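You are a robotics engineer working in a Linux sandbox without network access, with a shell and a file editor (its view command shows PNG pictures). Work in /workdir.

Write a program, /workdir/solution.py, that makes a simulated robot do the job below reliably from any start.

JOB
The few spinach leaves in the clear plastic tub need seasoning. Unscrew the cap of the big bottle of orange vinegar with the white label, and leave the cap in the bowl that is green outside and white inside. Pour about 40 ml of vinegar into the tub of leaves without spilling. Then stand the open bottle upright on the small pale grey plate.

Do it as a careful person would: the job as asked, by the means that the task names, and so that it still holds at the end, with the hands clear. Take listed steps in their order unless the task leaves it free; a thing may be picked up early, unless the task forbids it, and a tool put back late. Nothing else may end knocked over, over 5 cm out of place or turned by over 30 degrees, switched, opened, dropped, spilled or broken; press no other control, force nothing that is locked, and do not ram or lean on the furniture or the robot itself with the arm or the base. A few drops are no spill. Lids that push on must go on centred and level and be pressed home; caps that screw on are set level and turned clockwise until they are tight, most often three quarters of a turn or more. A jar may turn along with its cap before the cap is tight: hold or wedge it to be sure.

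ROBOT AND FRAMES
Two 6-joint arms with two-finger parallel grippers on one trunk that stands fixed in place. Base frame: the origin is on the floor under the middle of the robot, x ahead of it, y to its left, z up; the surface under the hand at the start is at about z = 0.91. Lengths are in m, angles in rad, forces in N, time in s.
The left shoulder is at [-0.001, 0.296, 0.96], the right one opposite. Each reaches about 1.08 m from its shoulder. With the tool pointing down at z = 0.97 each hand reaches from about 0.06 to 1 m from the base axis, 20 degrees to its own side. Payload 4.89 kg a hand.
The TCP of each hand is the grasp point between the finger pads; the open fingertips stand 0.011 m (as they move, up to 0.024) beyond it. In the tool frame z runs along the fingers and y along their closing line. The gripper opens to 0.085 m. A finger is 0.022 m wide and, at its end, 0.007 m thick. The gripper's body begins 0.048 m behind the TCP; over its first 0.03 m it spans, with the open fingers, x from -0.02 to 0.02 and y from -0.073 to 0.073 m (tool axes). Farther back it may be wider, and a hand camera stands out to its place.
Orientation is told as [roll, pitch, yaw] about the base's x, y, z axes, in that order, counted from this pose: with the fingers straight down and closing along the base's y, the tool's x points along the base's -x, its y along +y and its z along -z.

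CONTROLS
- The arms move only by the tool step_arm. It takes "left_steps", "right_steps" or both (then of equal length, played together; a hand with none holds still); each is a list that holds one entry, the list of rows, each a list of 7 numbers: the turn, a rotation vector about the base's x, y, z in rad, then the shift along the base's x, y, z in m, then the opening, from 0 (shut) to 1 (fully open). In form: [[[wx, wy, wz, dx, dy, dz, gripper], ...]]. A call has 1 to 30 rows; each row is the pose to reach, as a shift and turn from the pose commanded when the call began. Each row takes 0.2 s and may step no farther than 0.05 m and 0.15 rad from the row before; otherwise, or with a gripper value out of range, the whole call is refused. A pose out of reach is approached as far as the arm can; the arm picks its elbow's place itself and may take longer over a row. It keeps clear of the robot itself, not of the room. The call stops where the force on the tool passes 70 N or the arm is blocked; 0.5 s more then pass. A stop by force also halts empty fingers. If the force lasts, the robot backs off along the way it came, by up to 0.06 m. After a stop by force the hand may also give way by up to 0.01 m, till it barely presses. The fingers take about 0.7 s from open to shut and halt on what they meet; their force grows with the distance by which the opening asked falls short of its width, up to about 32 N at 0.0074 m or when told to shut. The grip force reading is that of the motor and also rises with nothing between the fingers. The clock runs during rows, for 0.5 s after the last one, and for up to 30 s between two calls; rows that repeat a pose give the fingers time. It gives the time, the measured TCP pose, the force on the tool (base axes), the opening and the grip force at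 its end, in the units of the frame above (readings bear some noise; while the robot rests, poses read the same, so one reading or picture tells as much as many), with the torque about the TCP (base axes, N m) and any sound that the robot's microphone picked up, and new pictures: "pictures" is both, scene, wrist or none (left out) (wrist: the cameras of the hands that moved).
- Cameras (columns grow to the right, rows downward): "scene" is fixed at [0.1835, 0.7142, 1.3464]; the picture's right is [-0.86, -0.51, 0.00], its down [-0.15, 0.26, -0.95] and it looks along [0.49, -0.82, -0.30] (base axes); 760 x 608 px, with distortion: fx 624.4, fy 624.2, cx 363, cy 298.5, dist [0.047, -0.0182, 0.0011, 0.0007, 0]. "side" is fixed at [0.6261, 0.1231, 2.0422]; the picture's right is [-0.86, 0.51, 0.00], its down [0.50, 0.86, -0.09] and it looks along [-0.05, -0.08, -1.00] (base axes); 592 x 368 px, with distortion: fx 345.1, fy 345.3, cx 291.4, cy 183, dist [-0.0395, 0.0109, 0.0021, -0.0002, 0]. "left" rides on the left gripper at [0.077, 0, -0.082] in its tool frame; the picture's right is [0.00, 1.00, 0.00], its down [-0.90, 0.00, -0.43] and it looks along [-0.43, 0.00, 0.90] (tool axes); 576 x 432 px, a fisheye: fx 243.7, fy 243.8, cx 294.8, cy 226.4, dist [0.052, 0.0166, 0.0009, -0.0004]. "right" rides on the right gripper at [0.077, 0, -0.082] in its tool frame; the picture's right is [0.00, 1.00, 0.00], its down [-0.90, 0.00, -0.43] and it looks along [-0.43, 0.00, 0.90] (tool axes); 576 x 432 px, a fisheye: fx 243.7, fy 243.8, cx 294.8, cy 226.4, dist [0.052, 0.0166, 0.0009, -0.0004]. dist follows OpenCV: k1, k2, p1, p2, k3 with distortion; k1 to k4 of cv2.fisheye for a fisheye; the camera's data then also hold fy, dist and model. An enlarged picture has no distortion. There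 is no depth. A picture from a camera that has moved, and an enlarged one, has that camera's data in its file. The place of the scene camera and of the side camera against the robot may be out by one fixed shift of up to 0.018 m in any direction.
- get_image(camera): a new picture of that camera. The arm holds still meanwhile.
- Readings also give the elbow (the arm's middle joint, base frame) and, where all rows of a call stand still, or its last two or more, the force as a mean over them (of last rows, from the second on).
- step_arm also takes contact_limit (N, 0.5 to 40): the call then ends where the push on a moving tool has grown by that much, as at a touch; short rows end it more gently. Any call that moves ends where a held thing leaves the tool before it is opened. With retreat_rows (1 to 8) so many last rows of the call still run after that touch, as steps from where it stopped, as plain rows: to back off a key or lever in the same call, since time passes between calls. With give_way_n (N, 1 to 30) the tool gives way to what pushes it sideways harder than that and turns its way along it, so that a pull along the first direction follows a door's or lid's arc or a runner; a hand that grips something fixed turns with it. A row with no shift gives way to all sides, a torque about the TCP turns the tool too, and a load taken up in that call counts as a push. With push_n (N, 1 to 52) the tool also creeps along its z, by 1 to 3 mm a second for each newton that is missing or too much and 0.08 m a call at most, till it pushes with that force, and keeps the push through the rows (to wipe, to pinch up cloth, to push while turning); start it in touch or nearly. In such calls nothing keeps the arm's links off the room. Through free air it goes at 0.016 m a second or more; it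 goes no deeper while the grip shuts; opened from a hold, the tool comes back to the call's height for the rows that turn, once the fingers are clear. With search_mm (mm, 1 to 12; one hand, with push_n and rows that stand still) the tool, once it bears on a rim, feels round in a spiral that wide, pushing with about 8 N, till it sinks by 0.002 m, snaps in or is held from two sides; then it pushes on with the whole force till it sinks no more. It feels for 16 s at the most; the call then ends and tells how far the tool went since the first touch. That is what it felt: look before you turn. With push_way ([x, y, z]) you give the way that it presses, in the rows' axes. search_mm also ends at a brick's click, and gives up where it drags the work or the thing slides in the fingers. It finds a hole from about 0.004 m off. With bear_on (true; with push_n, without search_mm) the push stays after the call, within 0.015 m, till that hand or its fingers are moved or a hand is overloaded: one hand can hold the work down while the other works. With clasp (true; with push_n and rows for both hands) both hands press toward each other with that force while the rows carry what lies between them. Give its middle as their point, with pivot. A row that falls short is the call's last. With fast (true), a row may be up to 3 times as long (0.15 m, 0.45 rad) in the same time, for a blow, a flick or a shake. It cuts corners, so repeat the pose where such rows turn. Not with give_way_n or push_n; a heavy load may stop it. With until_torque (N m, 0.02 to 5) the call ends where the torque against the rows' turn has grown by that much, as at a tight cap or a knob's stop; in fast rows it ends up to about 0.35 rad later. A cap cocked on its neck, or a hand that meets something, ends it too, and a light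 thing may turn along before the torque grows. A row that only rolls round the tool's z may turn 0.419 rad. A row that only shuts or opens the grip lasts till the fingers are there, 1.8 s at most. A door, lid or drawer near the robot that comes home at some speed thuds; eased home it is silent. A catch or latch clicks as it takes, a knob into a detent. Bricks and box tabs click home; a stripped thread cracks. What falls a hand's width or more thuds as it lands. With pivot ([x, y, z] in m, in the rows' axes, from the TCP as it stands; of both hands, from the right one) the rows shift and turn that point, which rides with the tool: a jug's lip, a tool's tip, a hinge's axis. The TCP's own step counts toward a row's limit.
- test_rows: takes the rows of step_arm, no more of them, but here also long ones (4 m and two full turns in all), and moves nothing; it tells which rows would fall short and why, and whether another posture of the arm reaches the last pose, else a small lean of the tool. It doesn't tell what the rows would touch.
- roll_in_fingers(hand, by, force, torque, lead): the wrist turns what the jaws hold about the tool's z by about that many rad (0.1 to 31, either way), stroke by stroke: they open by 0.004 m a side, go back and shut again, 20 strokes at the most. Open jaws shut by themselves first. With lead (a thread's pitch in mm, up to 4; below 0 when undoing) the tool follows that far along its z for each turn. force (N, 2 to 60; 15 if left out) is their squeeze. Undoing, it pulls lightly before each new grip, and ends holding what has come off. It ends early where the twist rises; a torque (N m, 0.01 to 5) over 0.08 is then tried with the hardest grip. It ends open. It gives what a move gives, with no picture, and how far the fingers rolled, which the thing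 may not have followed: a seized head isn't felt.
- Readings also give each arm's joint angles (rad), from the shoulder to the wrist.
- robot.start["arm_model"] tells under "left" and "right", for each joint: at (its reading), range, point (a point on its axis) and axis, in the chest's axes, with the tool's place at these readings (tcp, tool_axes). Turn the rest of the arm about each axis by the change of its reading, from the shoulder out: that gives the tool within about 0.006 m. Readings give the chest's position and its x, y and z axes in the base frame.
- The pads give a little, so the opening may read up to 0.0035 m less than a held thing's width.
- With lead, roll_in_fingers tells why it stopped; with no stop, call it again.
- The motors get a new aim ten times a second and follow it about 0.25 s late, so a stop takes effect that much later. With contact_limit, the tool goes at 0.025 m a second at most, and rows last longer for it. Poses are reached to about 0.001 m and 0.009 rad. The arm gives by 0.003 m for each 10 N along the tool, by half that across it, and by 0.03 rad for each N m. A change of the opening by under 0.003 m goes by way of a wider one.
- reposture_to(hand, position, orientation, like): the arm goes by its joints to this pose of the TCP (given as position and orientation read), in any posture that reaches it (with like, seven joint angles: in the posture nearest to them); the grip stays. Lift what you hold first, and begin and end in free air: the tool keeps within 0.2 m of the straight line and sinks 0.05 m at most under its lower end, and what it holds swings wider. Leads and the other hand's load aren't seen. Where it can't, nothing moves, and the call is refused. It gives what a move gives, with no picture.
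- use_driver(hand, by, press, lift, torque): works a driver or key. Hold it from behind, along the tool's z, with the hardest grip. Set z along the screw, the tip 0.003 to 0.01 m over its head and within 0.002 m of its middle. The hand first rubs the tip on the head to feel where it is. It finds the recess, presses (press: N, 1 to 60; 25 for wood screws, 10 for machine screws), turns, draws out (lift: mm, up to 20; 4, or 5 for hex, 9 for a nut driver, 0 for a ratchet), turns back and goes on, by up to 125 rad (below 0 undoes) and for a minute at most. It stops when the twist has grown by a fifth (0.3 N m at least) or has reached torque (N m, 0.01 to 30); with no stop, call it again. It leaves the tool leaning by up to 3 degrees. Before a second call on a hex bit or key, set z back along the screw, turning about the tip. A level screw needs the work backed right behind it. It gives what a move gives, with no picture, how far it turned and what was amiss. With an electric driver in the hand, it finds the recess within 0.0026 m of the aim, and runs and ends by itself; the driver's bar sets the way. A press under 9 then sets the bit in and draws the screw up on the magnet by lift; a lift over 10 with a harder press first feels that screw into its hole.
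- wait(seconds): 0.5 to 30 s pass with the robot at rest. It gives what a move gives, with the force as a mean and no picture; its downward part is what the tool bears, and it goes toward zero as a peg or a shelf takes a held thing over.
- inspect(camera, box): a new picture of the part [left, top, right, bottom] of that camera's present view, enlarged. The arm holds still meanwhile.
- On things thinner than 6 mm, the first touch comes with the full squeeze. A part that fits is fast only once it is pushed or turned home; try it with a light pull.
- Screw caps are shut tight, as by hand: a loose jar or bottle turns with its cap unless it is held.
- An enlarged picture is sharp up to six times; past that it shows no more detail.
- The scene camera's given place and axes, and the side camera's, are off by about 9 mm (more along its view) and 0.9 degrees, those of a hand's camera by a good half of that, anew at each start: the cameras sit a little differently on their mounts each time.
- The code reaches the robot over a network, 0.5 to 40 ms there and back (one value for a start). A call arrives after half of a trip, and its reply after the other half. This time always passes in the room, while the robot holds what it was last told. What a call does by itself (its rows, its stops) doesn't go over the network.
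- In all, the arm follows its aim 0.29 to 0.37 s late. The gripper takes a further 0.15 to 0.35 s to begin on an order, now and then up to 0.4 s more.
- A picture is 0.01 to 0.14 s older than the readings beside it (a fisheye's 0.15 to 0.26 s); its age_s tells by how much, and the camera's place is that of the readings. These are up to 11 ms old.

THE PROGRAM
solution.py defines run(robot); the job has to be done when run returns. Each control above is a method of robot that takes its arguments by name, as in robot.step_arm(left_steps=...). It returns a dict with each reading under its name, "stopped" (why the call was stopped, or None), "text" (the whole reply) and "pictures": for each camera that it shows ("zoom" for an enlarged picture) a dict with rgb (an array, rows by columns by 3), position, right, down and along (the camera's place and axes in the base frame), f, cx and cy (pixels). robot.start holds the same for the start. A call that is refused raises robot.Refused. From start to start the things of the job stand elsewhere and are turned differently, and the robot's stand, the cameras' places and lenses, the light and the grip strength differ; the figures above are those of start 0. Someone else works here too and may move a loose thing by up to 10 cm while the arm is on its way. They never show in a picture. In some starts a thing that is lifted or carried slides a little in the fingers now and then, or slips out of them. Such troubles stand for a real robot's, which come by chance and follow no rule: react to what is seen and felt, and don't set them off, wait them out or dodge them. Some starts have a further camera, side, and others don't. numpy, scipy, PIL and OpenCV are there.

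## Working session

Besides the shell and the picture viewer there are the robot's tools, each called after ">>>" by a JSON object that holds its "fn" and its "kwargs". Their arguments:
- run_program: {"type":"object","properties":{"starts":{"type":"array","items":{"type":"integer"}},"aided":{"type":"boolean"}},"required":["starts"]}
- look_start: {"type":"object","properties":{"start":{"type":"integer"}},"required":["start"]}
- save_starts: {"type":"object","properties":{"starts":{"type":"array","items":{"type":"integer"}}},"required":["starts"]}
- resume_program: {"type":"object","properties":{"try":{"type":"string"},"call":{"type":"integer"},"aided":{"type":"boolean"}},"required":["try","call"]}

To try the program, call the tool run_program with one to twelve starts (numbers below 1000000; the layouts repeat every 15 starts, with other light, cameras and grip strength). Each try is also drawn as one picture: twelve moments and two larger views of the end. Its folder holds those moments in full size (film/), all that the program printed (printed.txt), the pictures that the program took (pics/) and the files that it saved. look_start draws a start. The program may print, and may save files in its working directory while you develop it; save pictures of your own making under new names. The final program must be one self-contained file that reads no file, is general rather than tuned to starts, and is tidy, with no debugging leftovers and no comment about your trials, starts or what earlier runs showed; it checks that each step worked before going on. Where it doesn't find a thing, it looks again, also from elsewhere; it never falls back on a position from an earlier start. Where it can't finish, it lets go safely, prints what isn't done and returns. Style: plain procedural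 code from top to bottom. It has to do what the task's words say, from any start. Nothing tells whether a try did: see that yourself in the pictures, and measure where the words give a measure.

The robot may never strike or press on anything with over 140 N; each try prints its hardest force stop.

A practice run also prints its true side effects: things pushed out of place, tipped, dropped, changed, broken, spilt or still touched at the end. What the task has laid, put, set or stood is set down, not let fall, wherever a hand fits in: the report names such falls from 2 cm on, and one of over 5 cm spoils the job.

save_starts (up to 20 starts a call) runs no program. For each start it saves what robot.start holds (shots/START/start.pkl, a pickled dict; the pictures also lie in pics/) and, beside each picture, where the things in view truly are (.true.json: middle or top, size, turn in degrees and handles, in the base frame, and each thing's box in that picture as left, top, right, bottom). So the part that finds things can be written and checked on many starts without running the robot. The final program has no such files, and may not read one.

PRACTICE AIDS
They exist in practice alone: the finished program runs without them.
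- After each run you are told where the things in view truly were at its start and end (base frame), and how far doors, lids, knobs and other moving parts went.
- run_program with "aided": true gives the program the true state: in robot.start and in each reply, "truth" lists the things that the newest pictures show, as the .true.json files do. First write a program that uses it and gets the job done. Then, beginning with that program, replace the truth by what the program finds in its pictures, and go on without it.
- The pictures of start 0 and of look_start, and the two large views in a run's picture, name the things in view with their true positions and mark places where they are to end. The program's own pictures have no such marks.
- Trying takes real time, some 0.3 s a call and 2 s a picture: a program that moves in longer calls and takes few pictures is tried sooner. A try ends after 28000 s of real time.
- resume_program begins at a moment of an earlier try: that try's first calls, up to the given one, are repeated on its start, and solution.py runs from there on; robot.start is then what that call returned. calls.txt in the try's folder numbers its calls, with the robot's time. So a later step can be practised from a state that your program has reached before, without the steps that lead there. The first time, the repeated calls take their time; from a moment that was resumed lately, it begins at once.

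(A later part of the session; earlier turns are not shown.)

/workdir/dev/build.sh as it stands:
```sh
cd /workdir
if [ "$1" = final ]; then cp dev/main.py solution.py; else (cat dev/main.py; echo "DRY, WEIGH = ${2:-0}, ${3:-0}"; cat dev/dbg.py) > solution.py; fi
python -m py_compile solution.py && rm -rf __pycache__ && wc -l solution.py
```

>>> {"fn": "run_program", "kwargs": {"starts": [32,33,34,35], "aided": true}}

```text
start 32: the program ran to its end; ended at 750 s after 373 calls; force stops 0; side effects: none; picture: runs/018_start32/film.png
truly, at the start (base frame, m): cider vinegar bottle middle [0.591, -0.114, 1.033], turned -134.0 degrees; cereal bowl middle [0.603, 0.192, 0.944], turned 58.0 degrees; clear salad tub middle [0.917, 0.19, 0.952], turned 5.0 degrees; side plate middle [0.618, -0.325, 0.92], turned -136.0 degrees; lid middle [0.591, -0.114, 1.152], turned -134.0 degrees
truly, at the end (base frame, m): cider vinegar bottle middle [0.621, -0.327, 1.039], turned -162.0 degrees; cereal bowl middle [0.604, 0.192, 0.944], turned 58.0 degrees; clear salad tub middle [0.917, 0.19, 0.952], turned 5.0 degrees; side plate middle [0.618, -0.325, 0.92], turned -136.0 degrees; salt canister spout middle [0.822, -0.064, 1.047], turned to -0.0 degrees (shut 0.0, open 60.0); seasoning jar flip lid middle [0.793, 0.037, 1.04], turned to -0.0 degrees (shut 0.0, open 150.0); table fork middle [0.882, -0.182, 0.956], turned -50.0 degrees; seasoning jar middle [0.793, 0.038, 0.973], turned -20.0 degrees; salt canister middle [0.83, -0.045, 0.979], turned -24.0 degrees; black plastic bowl middle [0.907, -0.212, 0.939], turned -90.0 degrees; spinach leaf middle [0.843, -0.58, 0.977], turned -42.0 degrees; spinach leaf middle [0.867, -0.559, 0.973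], turned 107.0 degrees; lid middle [0.605, 0.192, 0.925], turned -40.0 degrees; spinach leaf middle [0.839, -0.59, 0.971], turned -47.0 degrees; spinach leaf middle [0.868, -0.565, 0.975], turned 104.0 degrees; spinach leaf middle [0.822, -0.617, 0.979], turned 10.0 degrees
truly, parts that move: seasoning jar flip lid turns from 0 (shut) to 150 (open) degrees: -0 at the start, -0 to -0 on the way, -0 at the end; salt canister spout turns from 0 (shut) to 60 (open) degrees: -0 at the start, -0 to -0 on the way, -0 at the end; tap spout turns from 0 (shut) to -65 (open) degrees: 0 at the start, 0 to 0 on the way, 0 at the end
gauge 775.6; SLID bottle 91 close_up<check_grip<lift<carry<poise<pour [-31.4   0.3   3.7] 0
CALL put_back 91
SLID bottle 128 close_up<check_grip<carry<poise<pour [-6.7 -0.8  0.9] 7
CALL put_back 128
weight 1151.5; tip short 10 keep 736; SLID bottle 187 close_up<check_grip<carry<poise<tip<tip<pour [-2.8  0.7  0.2] 3
SLID bottle 192 refind<tip<tip<pour [-6.9 -0.  -0.7] 62
weight 1122.2; CALL put_back 197
gauge 749.6; tip short 10 keep 729; CALL put_back 244
SLID bottle 281 close_up<check_grip<carry<poise<tip<tip<pour [-12.3   0.8   0.3] 8
CALL put_back 281
weight 1112.1; Poured about 39 ml.
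Done.
gauge 731.5;

start 33: the program ran to its end; ended at 515 s after 210 calls; force stops 0; side effects: none; picture: runs/018_start33/film.png
truly, at the start (base frame, m): cider vinegar bottle middle [0.507, 0.02, 1.033], turned -40.0 degrees; cereal bowl middle [0.586, 0.322, 0.944], turned -86.0 degrees; clear salad tub middle [0.857, 0.254, 0.952], turned -10.0 degrees; side plate middle [0.52, -0.212, 0.92], turned -82.0 degrees; lid middle [0.507, 0.02, 1.152], turned -40.0 degrees
truly, at the end (base frame, m): cider vinegar bottle middle [0.518, -0.212, 1.039], turned -73.0 degrees; cereal bowl middle [0.586, 0.322, 0.944], turned -86.0 degrees; clear salad tub middle [0.857, 0.254, 0.952], turned -10.0 degrees; side plate middle [0.52, -0.212, 0.92], turned -82.0 degrees; seasoning jar flip lid middle [0.743, 0.087, 1.04], turned to -0.0 degrees (shut 0.0, open 150.0); salt canister spout middle [0.772, -0.014, 1.047], turned to -0.0 degrees (shut 0.0, open 60.0); seasoning jar middle [0.743, 0.088, 0.973], turned -20.0 degrees; salt canister middle [0.78, 0.005, 0.979], turned -24.0 degrees; table fork middle [0.832, -0.132, 0.956], turned -50.0 degrees
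truly, parts that move: seasoning jar flip lid turns from 0 (shut) to 150 (open) degrees: -0 at the start, -0 to -0 on the way, -0 at the end; salt canister spout turns from 0 (shut) to 60 (open) degrees: -0 at the start, -0 to -0 on the way, -0 at the end; tap spout turns from 0 (shut) to -65 (open) degrees: 0 at the start, 0 to 0 on the way, 0 at the end
gauge 770.5; weight 1150.0; tip short 18 keep 731; weight 1123.2; CALL put_back 112
gauge 750.6; tip short 18 keep 717; weight 1108.6; Poured about 41 ml.
Done.
gauge 726.4;

start 34: the program ran to its end; ended at 424 s after 190 calls; force stops 0; side effects: none; picture: runs/018_start34/film.png
truly, at the start (base frame, m): cider vinegar bottle middle [0.561, -0.08, 1.033], turned -34.0 degrees; cereal bowl middle [0.558, 0.195, 0.944], turned -93.0 degrees; clear salad tub middle [0.867, 0.19, 0.952], turned 5.0 degrees; side plate middle [0.644, -0.347, 0.92], turned 7.0 degrees; lid middle [0.561, -0.08, 1.152], turned -34.0 degrees; seasoning jar flip lid middle [0.743, 0.038, 1.04], turned to -0.0 degrees (shut 0.0, open 150.0)
truly, at the end (base frame, m): cider vinegar bottle middle [0.644, -0.349, 1.039], turned -54.0 degrees; cereal bowl middle [0.559, 0.195, 0.944], turned -94.0 degrees; clear salad tub middle [0.867, 0.19, 0.952], turned 5.0 degrees; side plate middle [0.644, -0.347, 0.92], turned 7.0 degrees; salt canister spout middle [0.772, -0.064, 1.047], turned to -0.0 degrees (shut 0.0, open 60.0); seasoning jar flip lid middle [0.743, 0.038, 1.04], turned to -0.0 degrees (shut 0.0, open 150.0); table fork middle [0.832, -0.182, 0.956], turned -50.0 degrees; black plastic bowl middle [0.857, -0.212, 0.939], turned -90.0 degrees; salt canister middle [0.78, -0.045, 0.979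], turned -24.0 degrees; seasoning jar middle [0.743, 0.038, 0.973], turned -20.0 degrees; spinach leaf middle [0.8, -0.573, 0.964], turned 161.0 degrees; spinach leaf middle [0.817, -0.558, 0.973], turned 107.0 degrees; spinach leaf middle [0.793, -0.579, 0.977], turned -42.0 degrees; spinach leaf middle [0.818, -0.565, 0.975], turned 104.0 degrees; spinach leaf middle [0.789, -0.59, 0.971], turned -47.0 degrees; spinach leaf middle [0.808, -0.574, 0.969], turned -26.0 degrees
truly, parts that move: seasoning jar flip lid turns from 0 (shut) to 150 (open) degrees: -0 at the start, -0 to -0 on the way, -0 at the end; salt canister spout turns from 0 (shut) to 60 (open) degrees: -0 at the start, -0 to -0 on the way, -0 at the end; tap spout turns from 0 (shut) to -65 (open) degrees: 0 at the start, 0 to 0 on the way, 0 at the end
gauge 774.1; weight 1151.5; tip short 0 keep 734; weight 1113.6; CALL put_back 112
gauge 734.3; Poured about 40 ml.
SLID bottle 162 refind<stand_bottle [-3.  -0.3 -0.3] 2
Done.
gauge 736.0;

start 35: the program ran to its end; ended at 583 s after 257 calls; force stops 0; side effects: none; picture: runs/018_start35/film.png
truly, at the start (base frame, m): cider vinegar bottle middle [0.514, 0.071, 1.033], turned -86.0 degrees; cereal bowl middle [0.584, 0.28, 0.944], turned -106.0 degrees; clear salad tub middle [0.867, 0.24, 0.952], turned 5.0 degrees; side plate middle [0.61, -0.203, 0.92], turned -136.0 degrees; lid middle [0.514, 0.071, 1.152], turned -86.0 degrees; seasoning jar flip lid middle [0.743, 0.087, 1.04], turned to -0.0 degrees (shut 0.0, open 150.0); seasoning jar middle [0.743, 0.088, 0.973], turned -20.0 degrees; salt canister spout middle [0.772, -0.014, 1.047], turned to -0.0 degrees (shut 0.0, open 60.0)
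truly, at the end (base frame, m): cider vinegar bottle middle [0.608, -0.207, 1.039], turned -112.0 degrees; cereal bowl middle [0.586, 0.28, 0.944], turned -107.0 degrees; clear salad tub middle [0.867, 0.24, 0.952], turned 5.0 degrees; side plate middle [0.61, -0.203, 0.92], turned -136.0 degrees; seasoning jar flip lid middle [0.743, 0.087, 1.04], turned to -0.0 degrees (shut 0.0, open 150.0); salt canister spout middle [0.772, -0.014, 1.047], turned to -0.0 degrees (shut 0.0, open 60.0); table fork middle [0.832, -0.132, 0.956], turned -50.0 degrees; salt canister middle [0.78, 0.005, 0.979], turned -24.0 degrees; seasoning jar middle [0.743, 0.088, 0.973], turned -20.0 degrees; black plastic bowl middle [0.857, -0.162, 0.939], turned -90.0 degrees; lid middle [0.588, 0.28, 0.925], turned -8.0 degrees; spinach leaf middle [0.817, -0.509, 0.973], turned 107.0 degrees; spinach leaf middle [0.793, -0.53, 0.977], turned -42.0 degrees; spinach leaf middle [0.818, -0.515, 0.975], turned 104.0 degrees
truly, parts that move: seasoning jar flip lid turns from 0 (shut) to 150 (open) degrees: -0 at the start, -0 to -0 on the way, -0 at the end; salt canister spout turns from 0 (shut) to 60 (open) degrees: -0 at the start, -0 to -0 on the way, -0 at the end; tap spout turns from 0 (shut) to -65 (open) degrees: 0 at the start, 0 to 0 on the way, 0 at the end
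gauge 774.1; SLID cap 66 refind<lay_cap<leave_cap [-0.9 -0.4 -5.1] 0
SLID bottle 89 close_up<check_grip<lift<carry<poise<pour [-3.3  0.   0.7] 0
weight 1147.5; tip short 27 keep 734; weight 1136.4; CALL put_back 112
gauge 760.0; tip short 27 keep 715; weight 1116.7; CALL put_back 177
gauge 740.8; Poured about 33 ml.
Done.
gauge 736.0;
```

```bash
cd /workdir && sh dev/build.sh final && cmp dev/main.py solution.py; wc solution.py; cat solution.py | sed -n 1,480p
```

```text
946 solution.py
  946  5401 42271 solution.py
"""Open the vinegar bottle, leave its cap in the bowl, pour 40 ml into the tub and stand the bottle on the plate.

The right hand holds the bottle from the side throughout. The left hand works the cap and otherwise serves as an eye.
All things are found in the pictures of the two hand cameras, and found anew before a hand closes in on them.
Lengths are in m and forces in N; angles are in degrees unless they go to the robot.
"""
import cv2
import numpy as np
from scipy.optimize import least_squares
from scipy.spatial.transform import Rotation as Rot

UP = np.array([0.0, 0.0, 1.0])
TABLE = 0.91
WORKTOP = (0.25, 1.15, -0.65, 0.75)
RIGHT_ARM_AXIS = np.array([0.06, -0.42])

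BOWL_R, BOWL_H, BOWL_FLOOR = 0.074, 0.068, 0.008
PLATE_R, PLATE_H, PLATE_FLOOR = 0.099, 0.019, 0.005
TUB_HALF, TUB_H, TUB_CORNER = np.array([0.145, 0.085]), 0.085, 0.028

# The bottle, by height above its foot.
BOTTLE_R, BOTTLE_H, MOUTH_R = 0.0385, 0.246, 0.015
CAP_R, CAP_TOP = 0.0173, 0.249
INSIDE_H = np.array([0.004, 0.168, 0.176, 0.1925, 0.224, BOTTLE_H])
INSIDE_R = np.array([0.0365, 0.0365, 0.035, 0.0288, 0.0125, 0.0125])
# Rings round it (foot, label, purple band): height, radius, change of log colour upward.
FOOT_RINGS = ((0.0055, 0.037, (0.7, 0, -0.7)), (0.053, 0.0395, (-0.5, 0, 1)))
BAND_RINGS = ((0.1475, 0.0395, (-0.3, -0.5, -0.2)), (0.1533, 0.0395, (0.7, 0, -0.7)))
# Its outline (vinegar, label, cap): two heights, radius, change of log colour outward (None: any change).
WALLS = ((0.009, 0.05, 0.0372, (-0.7, 0, 0.7)), (0.056, 0.15, 0.0395, None), (0.235, CAP_TOP, CAP_R, (0.3, 0.3, 0.3)))

GRIP_H = 0.12
HALF_WEIGHT = 6     # of the bottle: above this load a hand counts as bearing it
CARRY_Z = TABLE + 0.28
POUR_ML, ENOUGH_ML = 40, 33
NEWTON_PER_ML = 0.0099
POUR_YAW = 65
POUR_HEAD = 3.1     # tilt beyond the brim angle that lets the wanted amount run out in POUR_ROWS
POUR_ROWS = 10

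# Where the open fingers stand in a hand camera's picture.
FINGERS = np.array([(0, 432), (25, 395), (80, 333), (130, 320), (185, 253), (222, 253), (227, 310), (207, 365), (218, 383),
                    (368, 383), (380, 365), (363, 310), (368, 256), (405, 256), (460, 320), (510, 333), (562, 395), (576, 432)])

now = {}        # the newest readings
opening = {}    # the opening asked of each hand
mounts = {}     # each hand camera's shift and turn on its mount
known = {}      # where the things were last seen, and what has been measured of the bottle


class Trouble(Exception):
    """A step did not work."""


class Slipped(Trouble):
    """A held thing has slid in the fingers or out of them."""


# ---------------------------------------------------------------------------------------------------------- cameras

def view_of(picture, hand):
    view = {'hand': hand, 'rgb': picture['rgb'], 'at': np.array(picture['position'], float),
            'axes': Rot.from_matrix(np.c_[picture['right'], picture['down'], picture['along']]).as_matrix(),
            'f': np.array([picture['f'], picture.get('fy', picture['f'])], float),
            'c': np.array([picture['cx'], picture['cy']], float),
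            'dist': picture['dist'] if picture.get('model') == 'fisheye' else None,
            'free': np.ones(picture['rgb'].shape[:2], np.uint8)}
    if view['dist'] is not None:
        view['free'][:] = 0
        cv2.circle(view['free'], (int(picture['cx']), int(picture['cy'])), int(1.17 * picture['f']), 1, -1)
        cv2.fillPoly(view['free'], [FINGERS], 0)
    return view


def remounted(view, errors):
    error = errors[view['hand']]
    return {**view, 'at': view['at'] + view['axes'] @ error[:3], 'axes': view['axes'] @ Rot.from_rotvec(error[3:]).as_matrix()}


def fisheye_gain(view, angle):
    return 1 + sum(k * np.minimum(angle, 1.6) ** (2 * n + 2) for n, k in enumerate(view['dist']))


def project(view, points):
    q = (points - view['at']) @ view['axes']
    if view['dist'] is None:
        return view['c'] + view['f'] * q[..., :2] / np.maximum(q[..., 2:], 1e-6)
    aside = np.hypot(q[..., 0], q[..., 1]) + 1e-12
    angle = np.arctan2(aside, q[..., 2])
    return view['c'] + view['f'] * q[..., :2] * (angle * fisheye_gain(view, angle) / aside)[..., None]


def rays(view, pixels):
    """Unit rays through pixels of a fisheye, in the camera's axes."""
    flat = (np.array(pixels, float) - view['c']) / view['f']
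    angle = radius = np.hypot(flat[:, 0], flat[:, 1]) + 1e-12
    for _ in range(12):
        angle = radius / fisheye_gain(view, angle)
    return np.c_[flat * (np.sin(angle) / radius)[:, None], np.cos(angle)]


def sample(view, image, points):
    """The image's values at a 2-d array of points in the room, and whether the view shows each."""
    pixels = project(view, points).astype(np.float32)
    values = cv2.remap(image.astype(np.float32), pixels, None, cv2.INTER_LINEAR, borderMode=cv2.BORDER_REPLICATE)
    return values, cv2.remap(view['free'], pixels, None, cv2.INTER_NEAREST).astype(np.float32)


def match_features(views):
    """Pairs of rays from two views that show the same spot of the room."""
    sift = cv2.SIFT_create(nfeatures=2500, contrastThreshold=0.02, enable_precise_upscale=True)
    found = []
    for view in views:
        keys, looks = sift.detectAndCompute(cv2.cvtColor(view['rgb'], cv2.COLOR_RGB2GRAY), view['free'])
        if len(keys) > 10:
            found.append((view, rays(view, [k.pt for k in keys]), np.sqrt(looks / (looks.sum(1, keepdims=True) + 1e-6))))
    matches = []
    for i, (one, rays_one, looks_one) in enumerate(found):
        for two, rays_two, looks_two in found[:i]:
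            base = two['at'] - one['at']
            if np.linalg.norm(base) < 0.05:
                continue
            a, b = rays_one @ one['axes'].T, rays_two @ two['axes'].T
            na, nb = np.cross(base, a), np.cross(base, b)
            miss = np.abs(na @ b.T) / np.sqrt((na ** 2).sum(1)[:, None] + (nb ** 2).sum(1))
            gap = np.sqrt(np.maximum(0, 2 - 2 * looks_one @ looks_two.T))
            gap[(miss > 0.05) | (na @ nb.T < 0)] = 2
            best = gap.argmin(1)
            first, second = np.partition(gap, 1, axis=1)[:, :2].T
            good = (first < 0.75 * second) & (first < 0.45) & (gap.argmin(0)[best] == np.arange(len(best)))
            matches.append((one, two, rays_one[good], rays_two[best[good]]))
    return matches


def calibrate(views):
    """How the hand cameras sit on their mounts: the errors that make matching rays meet. None if too few do."""
    matches = match_features(views)

    def misses(x):
        out = [0.1 * x]
        for one, two, a, b in matches:
            one, two = (remounted(view, {'left': x[:6], 'right': x[6:]}) for view in (one, two))
            a, b, base = a @ one['axes'].T, b @ two['axes'].T, two['at'] - one['at']
            na, nb = np.cross(base, a), np.cross(base, b)
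            out.append((na * b).sum(1) / np.sqrt((na ** 2).sum(1) + (nb ** 2).sum(1)))
        return np.concatenate(out)

    x = np.zeros(12)
    for scale in (0.01, 0.004, 0.0015):
        x = least_squares(misses, x, loss='cauchy', f_scale=scale).x
    return {'left': x[:6], 'right': x[6:]} if (np.abs(misses(x)) < 0.003).sum() > 300 else None


# -------------------------------------------------------------------------------------------- finding things in views
# Each finder scores the places of an area (x from, x to, y from, y to) and returns the best with its score.

def ramp(x, low, high):
    return np.clip((x - low) / (high - low), 0, 1)


def colours(view):
    return cv2.GaussianBlur(view['rgb'].astype(np.float32), (0, 0), 0.7)


def orange(view):
    r, g, b = cv2.split(colours(view))
    return ramp((r - b) / (r + 6), 0.45, 0.8) * ramp(g / (r + 1), 0.15, 0.3) * ramp(g / (r + 1), 0.9, 0.75)


def green(view):
    r, g, b = cv2.split(colours(view))
    return ramp((g - np.maximum(r, b)) / (g + 12), 0.06, 0.16)


def pale(view):
    r, _, b = cv2.split(colours(view))
    return ramp(np.minimum(r, b) / (np.maximum(r, b) + 12), 0.5, 0.68)


def around(xy, reach):
    return xy[0] - reach, xy[0] + reach, xy[1] - reach, xy[1] + reach


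def grid(area, step, z, margin=0.0):
    x, y = np.meshgrid(np.arange(area[0] - margin, area[1] + margin, step), np.arange(area[2] - margin, area[3] + margin, step),
                       indexing='ij')
    return np.dstack([x, y, np.full_like(x, z)])


def circle(count):
    angles = np.linspace(0, 2 * np.pi, count, endpoint=False)
    return np.c_[np.cos(angles), np.sin(angles)]


def mean_at(image, offsets, step, weights=1.0):
    """For each cell of a grid, the weighted mean of the image at these offsets from it."""
    half = int(np.abs(offsets).max() / step) + 2
    kernel = np.zeros((2 * half + 1, 2 * half + 1), np.float32)
    np.add.at(kernel, tuple(np.round(offsets.T / step).astype(int) + half), weights / len(offsets))
    return cv2.filter2D(image.astype(np.float32), -1, kernel, borderType=cv2.BORDER_CONSTANT)


def peak(scores, points):
    best = np.unravel_index(scores.argmax(), scores.shape)
    return points[best][:2].copy(), float(scores[best])


def find_dish(views, area, radius, height):
    """A round rim of this size at this height, plain and pale inside."""
    step = 0.002
    points = grid(area, step, TABLE + height, radius)
    sums = 0
    for view in views:
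        flat, seen = sample(view, np.log(colours(view)[:, :, 2] + 12), points)
        seen = cv2.erode(seen, np.ones((3, 3)))
        slope = np.array(np.gradient(cv2.GaussianBlur(flat, (0, 0), 1.0)))
        gx, gy = slope * seen / np.sqrt((slope ** 2).sum(0) + 0.04 ** 2)
        plain = sample(view, pale(view), points)[0] * (seen - gx * gx - gy * gy)
        sums = sums + np.array([gx, gy, gx * gx - gy * gy, 2 * gx * gy, seen, plain])
    ring = circle(360)
    nx, ny = ring.T
    least = 0.6 * len(views) ** 0.5
    weights = (-0.3 * nx, -0.3 * ny, 0.7 * (nx * nx - ny * ny), 1.4 * nx * ny)
    rim = sum(mean_at(part, radius * ring, step, weight) for part, weight in zip(sums, weights))
    rim /= np.maximum(mean_at(sums[4], radius * ring, step), least)
    band = np.vstack([share * radius * ring for share in (0.7, 0.78, 0.86)])
    inside = mean_at(sums[5], band, step) / np.maximum(mean_at(sums[4], band, step), least)
    return peak(rim * ramp(inside, 0.15, 0.5), points)


def find_bowl(views, area):
    return find_dish(views, area, BOWL_R, BOWL_H)


def find_plate(views, area):
    return find_dish(views, area, PLATE_R, PLATE_H)


def tub_rim():
    """Points of the tub's rim about its middle, and their normals."""
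    corners = circle(88)[np.arange(88) % 22 > 0]
    points, normals = [np.sign(corners) * (TUB_HALF - TUB_CORNER) + TUB_CORNER * corners], [corners]
    for normal, spacing in (((1, 0), 0.001), ((-1, 0), 0.001), ((0, 1), 0.002), ((0, -1), 0.002)):
        way = np.abs(normal[::-1])
        along = np.arange(TUB_CORNER - TUB_HALF @ way, TUB_HALF @ way - TUB_CORNER, spacing)
        points.append(normal * TUB_HALF + along[:, None] * way)
        normals.append(np.tile(normal, (len(along), 1)))
    return np.vstack(points), np.vstack(normals)


def find_tub(views, area):
    """The bright line of the clear tub's rim, with a few green leaves inside. Its place is x, y and yaw."""
    step = 0.002
    points = grid(area, step, TABLE + TUB_H, TUB_HALF[0])
    sums = 0
    for view in views:
        flat, seen = sample(view, np.log(view['rgb'][:, :, 1] + 12.0), points)
        flat, seen = cv2.GaussianBlur(flat, (0, 0), 1.2), cv2.erode(seen, np.ones((5, 5)))
        xx, yy, xy = (cv2.Sobel(flat, -1, dy, dx, scale=-0.25) for dx, dy in ((2, 0), (0, 2), (1, 1)))
        gain = seen * (xx + yy > 0) / np.sqrt(xx * xx + yy * yy + 2 * xy * xy + 0.015 ** 2)
        leaf, floor_seen = sample(view, green(view), points - (TUB_H - 0.008) * UP)
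        sums = sums + np.array([(xx - yy) * gain, 2 * xy * gain, seen, leaf * floor_seen, floor_seen])
    straight, skew = (cv2.GaussianBlur(part / np.maximum(sums[2], len(views) ** 0.5), (0, 0), 0.8) for part in sums[:2])
    leaves = ramp(sums[3] / np.maximum(sums[4], 1), 0.3, 0.6)
    outline, normals = tub_rim()
    floor = grid((-0.12, 0.12, -0.065, 0.065), step / 2, 0).reshape(-1, 3)[:, :2]
    best = (None, -1.0)
    for yaw in np.arange(-90, 90, 1.5):
        spin = turn('z', yaw)[:2, :2].T
        nx, ny = (normals @ spin).T
        rim = mean_at(straight, outline @ spin, step, nx * nx - ny * ny) + mean_at(skew, outline @ spin, step, 2 * nx * ny)
        share = mean_at(leaves, floor @ spin, step)
        middle, score = peak(rim * ramp(share, 0.005, 0.04) * ramp(share, 0.5, 0.3), points)
        if score > best[1]:
            best = (np.r_[middle, yaw], score)
    return best


def spot_bottle(views, area, floor):
    """Roughly: a column of the bottle's width that is orange below and above a label."""
    feet = grid(area, 0.006, floor)
    front, beside = [(0.036 * np.cos(a), 0.036 * np.sin(a)) for a in (-0.8, 0, 0.8)], [(0, -0.047), (0, 0.047)]
    sums = 0
    for view in views:
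        toward = (view['at'] - feet) * [1, 1, 0]
        toward /= np.linalg.norm(toward, axis=2, keepdims=True) + 1e-9
        side = np.cross(toward, UP)
        tint = orange(view)
        parts = []
        for image, heights, spots in ((tint, (0.022,), front), (1 - tint, (0.065, 0.12), front),
                                      (tint, (0.158, 0.17), front), (1 - tint, (0.022, 0.165), beside)):
            got = [sample(view, image, feet + a * toward + b * side + h * UP) for h in heights for a, b in spots]
            parts.append(np.mean([(value * seen, seen) for value, seen in got], axis=0))
        sums = sums + np.array(parts)
    return peak(np.prod(sums[:, 0] / np.maximum(sums[:, 1], len(views) ** 0.5), axis=0), feet)


def bottle_edges(eye, foot, axis, rings, walls=()):
    """The bottle's edges as seen from the eye: points, the way across them and the change of colour that way."""
    toward = eye - foot - (eye - foot) @ axis * axis
    far = np.linalg.norm(toward)
    toward /= far
    side = np.cross(axis, toward)
    edges = []
    for height, radius, change in rings:
        a = np.linspace(-0.85, 0.85, 30)[:, None] * np.arccos(min(radius / far, 1))
        edges.append((foot + height * axis + radius * (np.cos(a) * toward + np.sin(a) * side), axis, change))
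    for low, high, radius, change in walls:
        for a in np.array([-1, 1]) * np.arccos(min(radius / far, 1)):
            out = np.cos(a) * toward + np.sin(a) * side
            edges.append((foot + np.linspace(low, high, 20)[:, None] * axis + radius * out, out, change))
    return edges


def edge_support(view, edges):
    """For each row of the edges' points: how well the picture shows them in sum, and how many it shows."""
    logs = np.log(colours(view) + 10)
    total = count = 0
    for points, across, change in edges:
        sight = points - view['at']
        pixel = (sight ** 2).sum(2) / (np.linalg.norm(np.cross(sight, across), axis=2) + 1e-9) / view['f'][0]
        (ahead, seen), (behind, _) = (sample(view, logs, points + way * pixel[..., None] * across) for way in (1.2, -1.2))
        jump = np.abs(ahead - behind).mean(2) if change is None else (ahead - behind) @ change
        total, count = total + (seen * jump / (np.abs(jump) + 0.4)).sum(1), count + seen.sum(1)
    return np.array([total, count])


def shifted(edges, shifts):
    return [(points + shifts[:, None], across, change) for points, across, change in edges]


def find_bottle(views, area, floor=TABLE):
    """The upright bottle: roughly by its colours, then finely by its edges."""
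    xy, rough = spot_bottle(views, area, floor)
    for reach, step in ((0.03, 0.0015), (0.003, 0.0004)):
        foot = np.r_[xy, floor]
        feet = grid(around(xy, reach), step, floor).reshape(-1, 3)
        total, count = sum(edge_support(view, shifted(bottle_edges(view['at'], foot, UP, FOOT_RINGS + BAND_RINGS, WALLS), feet - foot))
                           for view in views)
        xy, score = peak(total / np.maximum(count, 120), feet)
    return xy, score * ramp(rough, 0.01, 0.05)


def find_cap(views, area, floor=TABLE):
    """A dark spot of the cap's size with lighter ground on all sides."""
    step = 0.002
    points = grid(area, step, floor + 0.012, 0.034)
    got = [sample(view, np.log(colours(view)[:, :, 0] + 12), points) for view in views]
    total, seen = np.sum([(light * seen, seen) for light, seen in got], axis=0)
    light = total / np.maximum(seen, 1)
    middle = mean_at(light, np.vstack([radius * circle(24) for radius in (0.005, 0.009, 0.012, 0.015)]), step)
    sides = np.sort([mean_at(light, np.vstack([0.027 * arc, 0.032 * arc]), step) for arc in np.split(circle(48), 8)], axis=0)
    whole = mean_at(seen > 0, np.vstack([0.015 * circle(24), 0.032 * circle(48)]), step) > 0.99
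    return peak((sides[:3].mean(0) - middle) * whole, points)


FINDERS = {'bottle': (find_bottle, 0.17), 'bowl': (find_bowl, 0.45), 'plate': (find_plate, 0.35), 'tub': (find_tub, 0.26),
           'cap': (find_cap, 0.2)}


def find(name, views, area, *floor):
    """Where the views show the thing, or None."""
    finder, enough = FINDERS[name]
    place, score = finder(views, area, *floor)
    return place if score > enough else None


def find_band(view, position, axis):
    """How far this point of the bottle's axis lies above its foot, by the top of the label, and a score."""
    grips = np.arange(GRIP_H - 0.012, GRIP_H + 0.022, 0.0002)
    slides = -grips[:, None] * axis
    total, count = edge_support(view, shifted(bottle_edges(view['at'], position, axis, BAND_RINGS), slides))
    rings = shifted(bottle_edges(view['at'], position, axis, [(h, BOTTLE_R, None) for h in (0.144, 0.151, 0.161, 0.165)]), slides)
    label, band, low, high = (sample(view, orange(view), points)[0].mean(1) for points, _, _ in rings)
    scores = total / np.maximum(count, 30) * ramp(np.minimum(low, high) - np.maximum(label, band), 0.05, 0.3)
    return grips[scores.argmax()], scores.max()


def find_surface(view, foot):
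    """The height of the vinegar in the standing bottle, by the upper outline of the orange, and a score."""
    toward = (view['at'] - foot) * [1, 1, 0]
    toward /= np.linalg.norm(toward)
    a = np.linspace(-1, 1, 60)[:, None]
    levels = np.arange(0.16, 0.215, 0.0001)
    radii = np.interp(levels, INSIDE_H, INSIDE_R) * np.sign(foot[2] + levels - view['at'][2])
    arcs = foot + levels[:, None, None] * UP + radii[:, None, None] * (np.cos(a) * toward + np.sin(a) * np.cross(UP, toward))
    total, _ = edge_support(view, [(arcs, UP, (-0.8, 0.5, 0.3))])
    below = np.minimum.accumulate(sample(view, orange(view), arcs - 0.002 * UP)[0].mean(1))
    scores = np.convolve(total / 60, np.hanning(11) / 5, 'same') * ramp(below, 0.2, 0.5)
    return levels[scores.argmax()], scores.max()


# ------------------------------------------------------------------------------------------------------ the vinegar

def millilitres(level=BOTTLE_H, tilt=0.0):
    """What the bottle holds: upright to this level, or tilted with the vinegar at its lip."""
    heights, slice_h = np.linspace(INSIDE_H[0], level, 1000, retstep=True)
    radii = np.interp(heights, INSIDE_H, INSIDE_R)
    dry = np.clip((INSIDE_R[-1] - (BOTTLE_H - heights) / np.tan(np.radians(tilt))) / radii, -1, 1) if tilt else -1
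    return (radii ** 2 * (np.arccos(dry) - dry * np.sqrt(1 - dry * dry))).sum() * slice_h * 1e6


def brim_angle(amount):
    """The tilt at which the bottle just keeps this many ml."""
    tilts = np.arange(88.0, 30.0, -0.5)
    return np.interp(amount, [millilitres(tilt=tilt) for tilt in tilts], tilts)


# ----------------------------------------------------------------------------------------------------------- moving

def turn(axes, degrees):
    return Rot.from_euler(axes, degrees, degrees=True).as_matrix()


def heading(degrees):
    return turn('z', degrees)[:, 0]


def down(yaw=0, pitch=0, roll=0):
    """Tool axes with the fingers down, turned from there."""
    return turn('xyz', [roll, pitch, yaw]) @ np.diag([-1.0, 1.0, -1.0])


def level(yaw, tilt=0):
    """Tool axes with the fingers level toward yaw and the camera on top; a tilt tips a held bottle to the right."""
    return down(yaw + 180, 90) @ turn('z', tilt)


def eye_on(xy, azimuth, distance, z):
    """The pose of a hand whose camera looks at xy from this side, distance and height."""
    axes = down(azimuth - 180, 10 - np.degrees(np.arctan2(distance, z - TABLE - 0.02)))
    return np.r_[xy[:2], z] + distance * heading(azimuth) - axes @ [0.077, 0, -0.082], axes


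def side_yaw(xy):
    """The yaw from which the right hand comes at xy with the least bent wrist and without cramping its arm."""
    yaws = np.arange(-60, 91, 2)
    cost = 0
    for back in (0.242, 0.352):
        wrist = np.array([xy - back * heading(yaw)[:2] - RIGHT_ARM_AXIS for yaw in yaws])
        far = np.linalg.norm(wrist, axis=1)
        bend = yaws - np.degrees(np.arctan2(wrist[:, 1], wrist[:, 0]) - np.arcsin(np.minimum(1, 0.134 / far)))
        cost = cost + (bend / 60) ** 4 + (bend / 200) ** 2 + (np.maximum(0, 0.33 - far) / 0.08) ** 2
    return yaws[cost.argmin()]


def clear_axes(xy):
    """Axes for the left hand low over xy that keep its body and camera off the bottle and its fingers off the bowl's rim."""
    yaws = np.arange(-140, 111, 5)
    parts = np.array([(0.1, 0), (0, 0.073), (0, -0.073), (0, 0.04), (0, -0.04)])
    spots = np.array([xy + parts @ down(yaw)[:2, :2].T for yaw in yaws])
    body = np.linalg.norm(spots[:, :3] - known['bottle'], axis=2) - BOTTLE_R
    fingers = np.abs(np.linalg.norm(spots[:, 3:] - known['bowl'], axis=2) - BOWL_R)
    return down(yaws[np.exp(-np.c_[body, fingers] / 0.02).sum(1).argmin()])


def pose(hand):
    roll, pitch, yaw = np.degrees(now[hand + '_orientation'])
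    return np.array(now[hand + '_position'], float), down(yaw, pitch, roll)


def apart(a, b):
    return np.linalg.norm(a[:2] - b[:2])


def holds(hand):
    return opening[hand] == 0 and now[hand + '_width'] > 0.008


def rows_for(hand, poses):
    position, axes = pose(hand)
    rows = [np.r_[Rot.from_matrix(a @ axes.T).as_rotvec(), p - position, opening[hand]].tolist() for p, a in poses]
    return {hand + '_steps': [rows]}


def reaches(robot, hand, poses):
    return 'every row is in reach' in robot.test_rows(**rows_for(hand, poses))['text']


def play(robot, hand, poses, touch=None):
```

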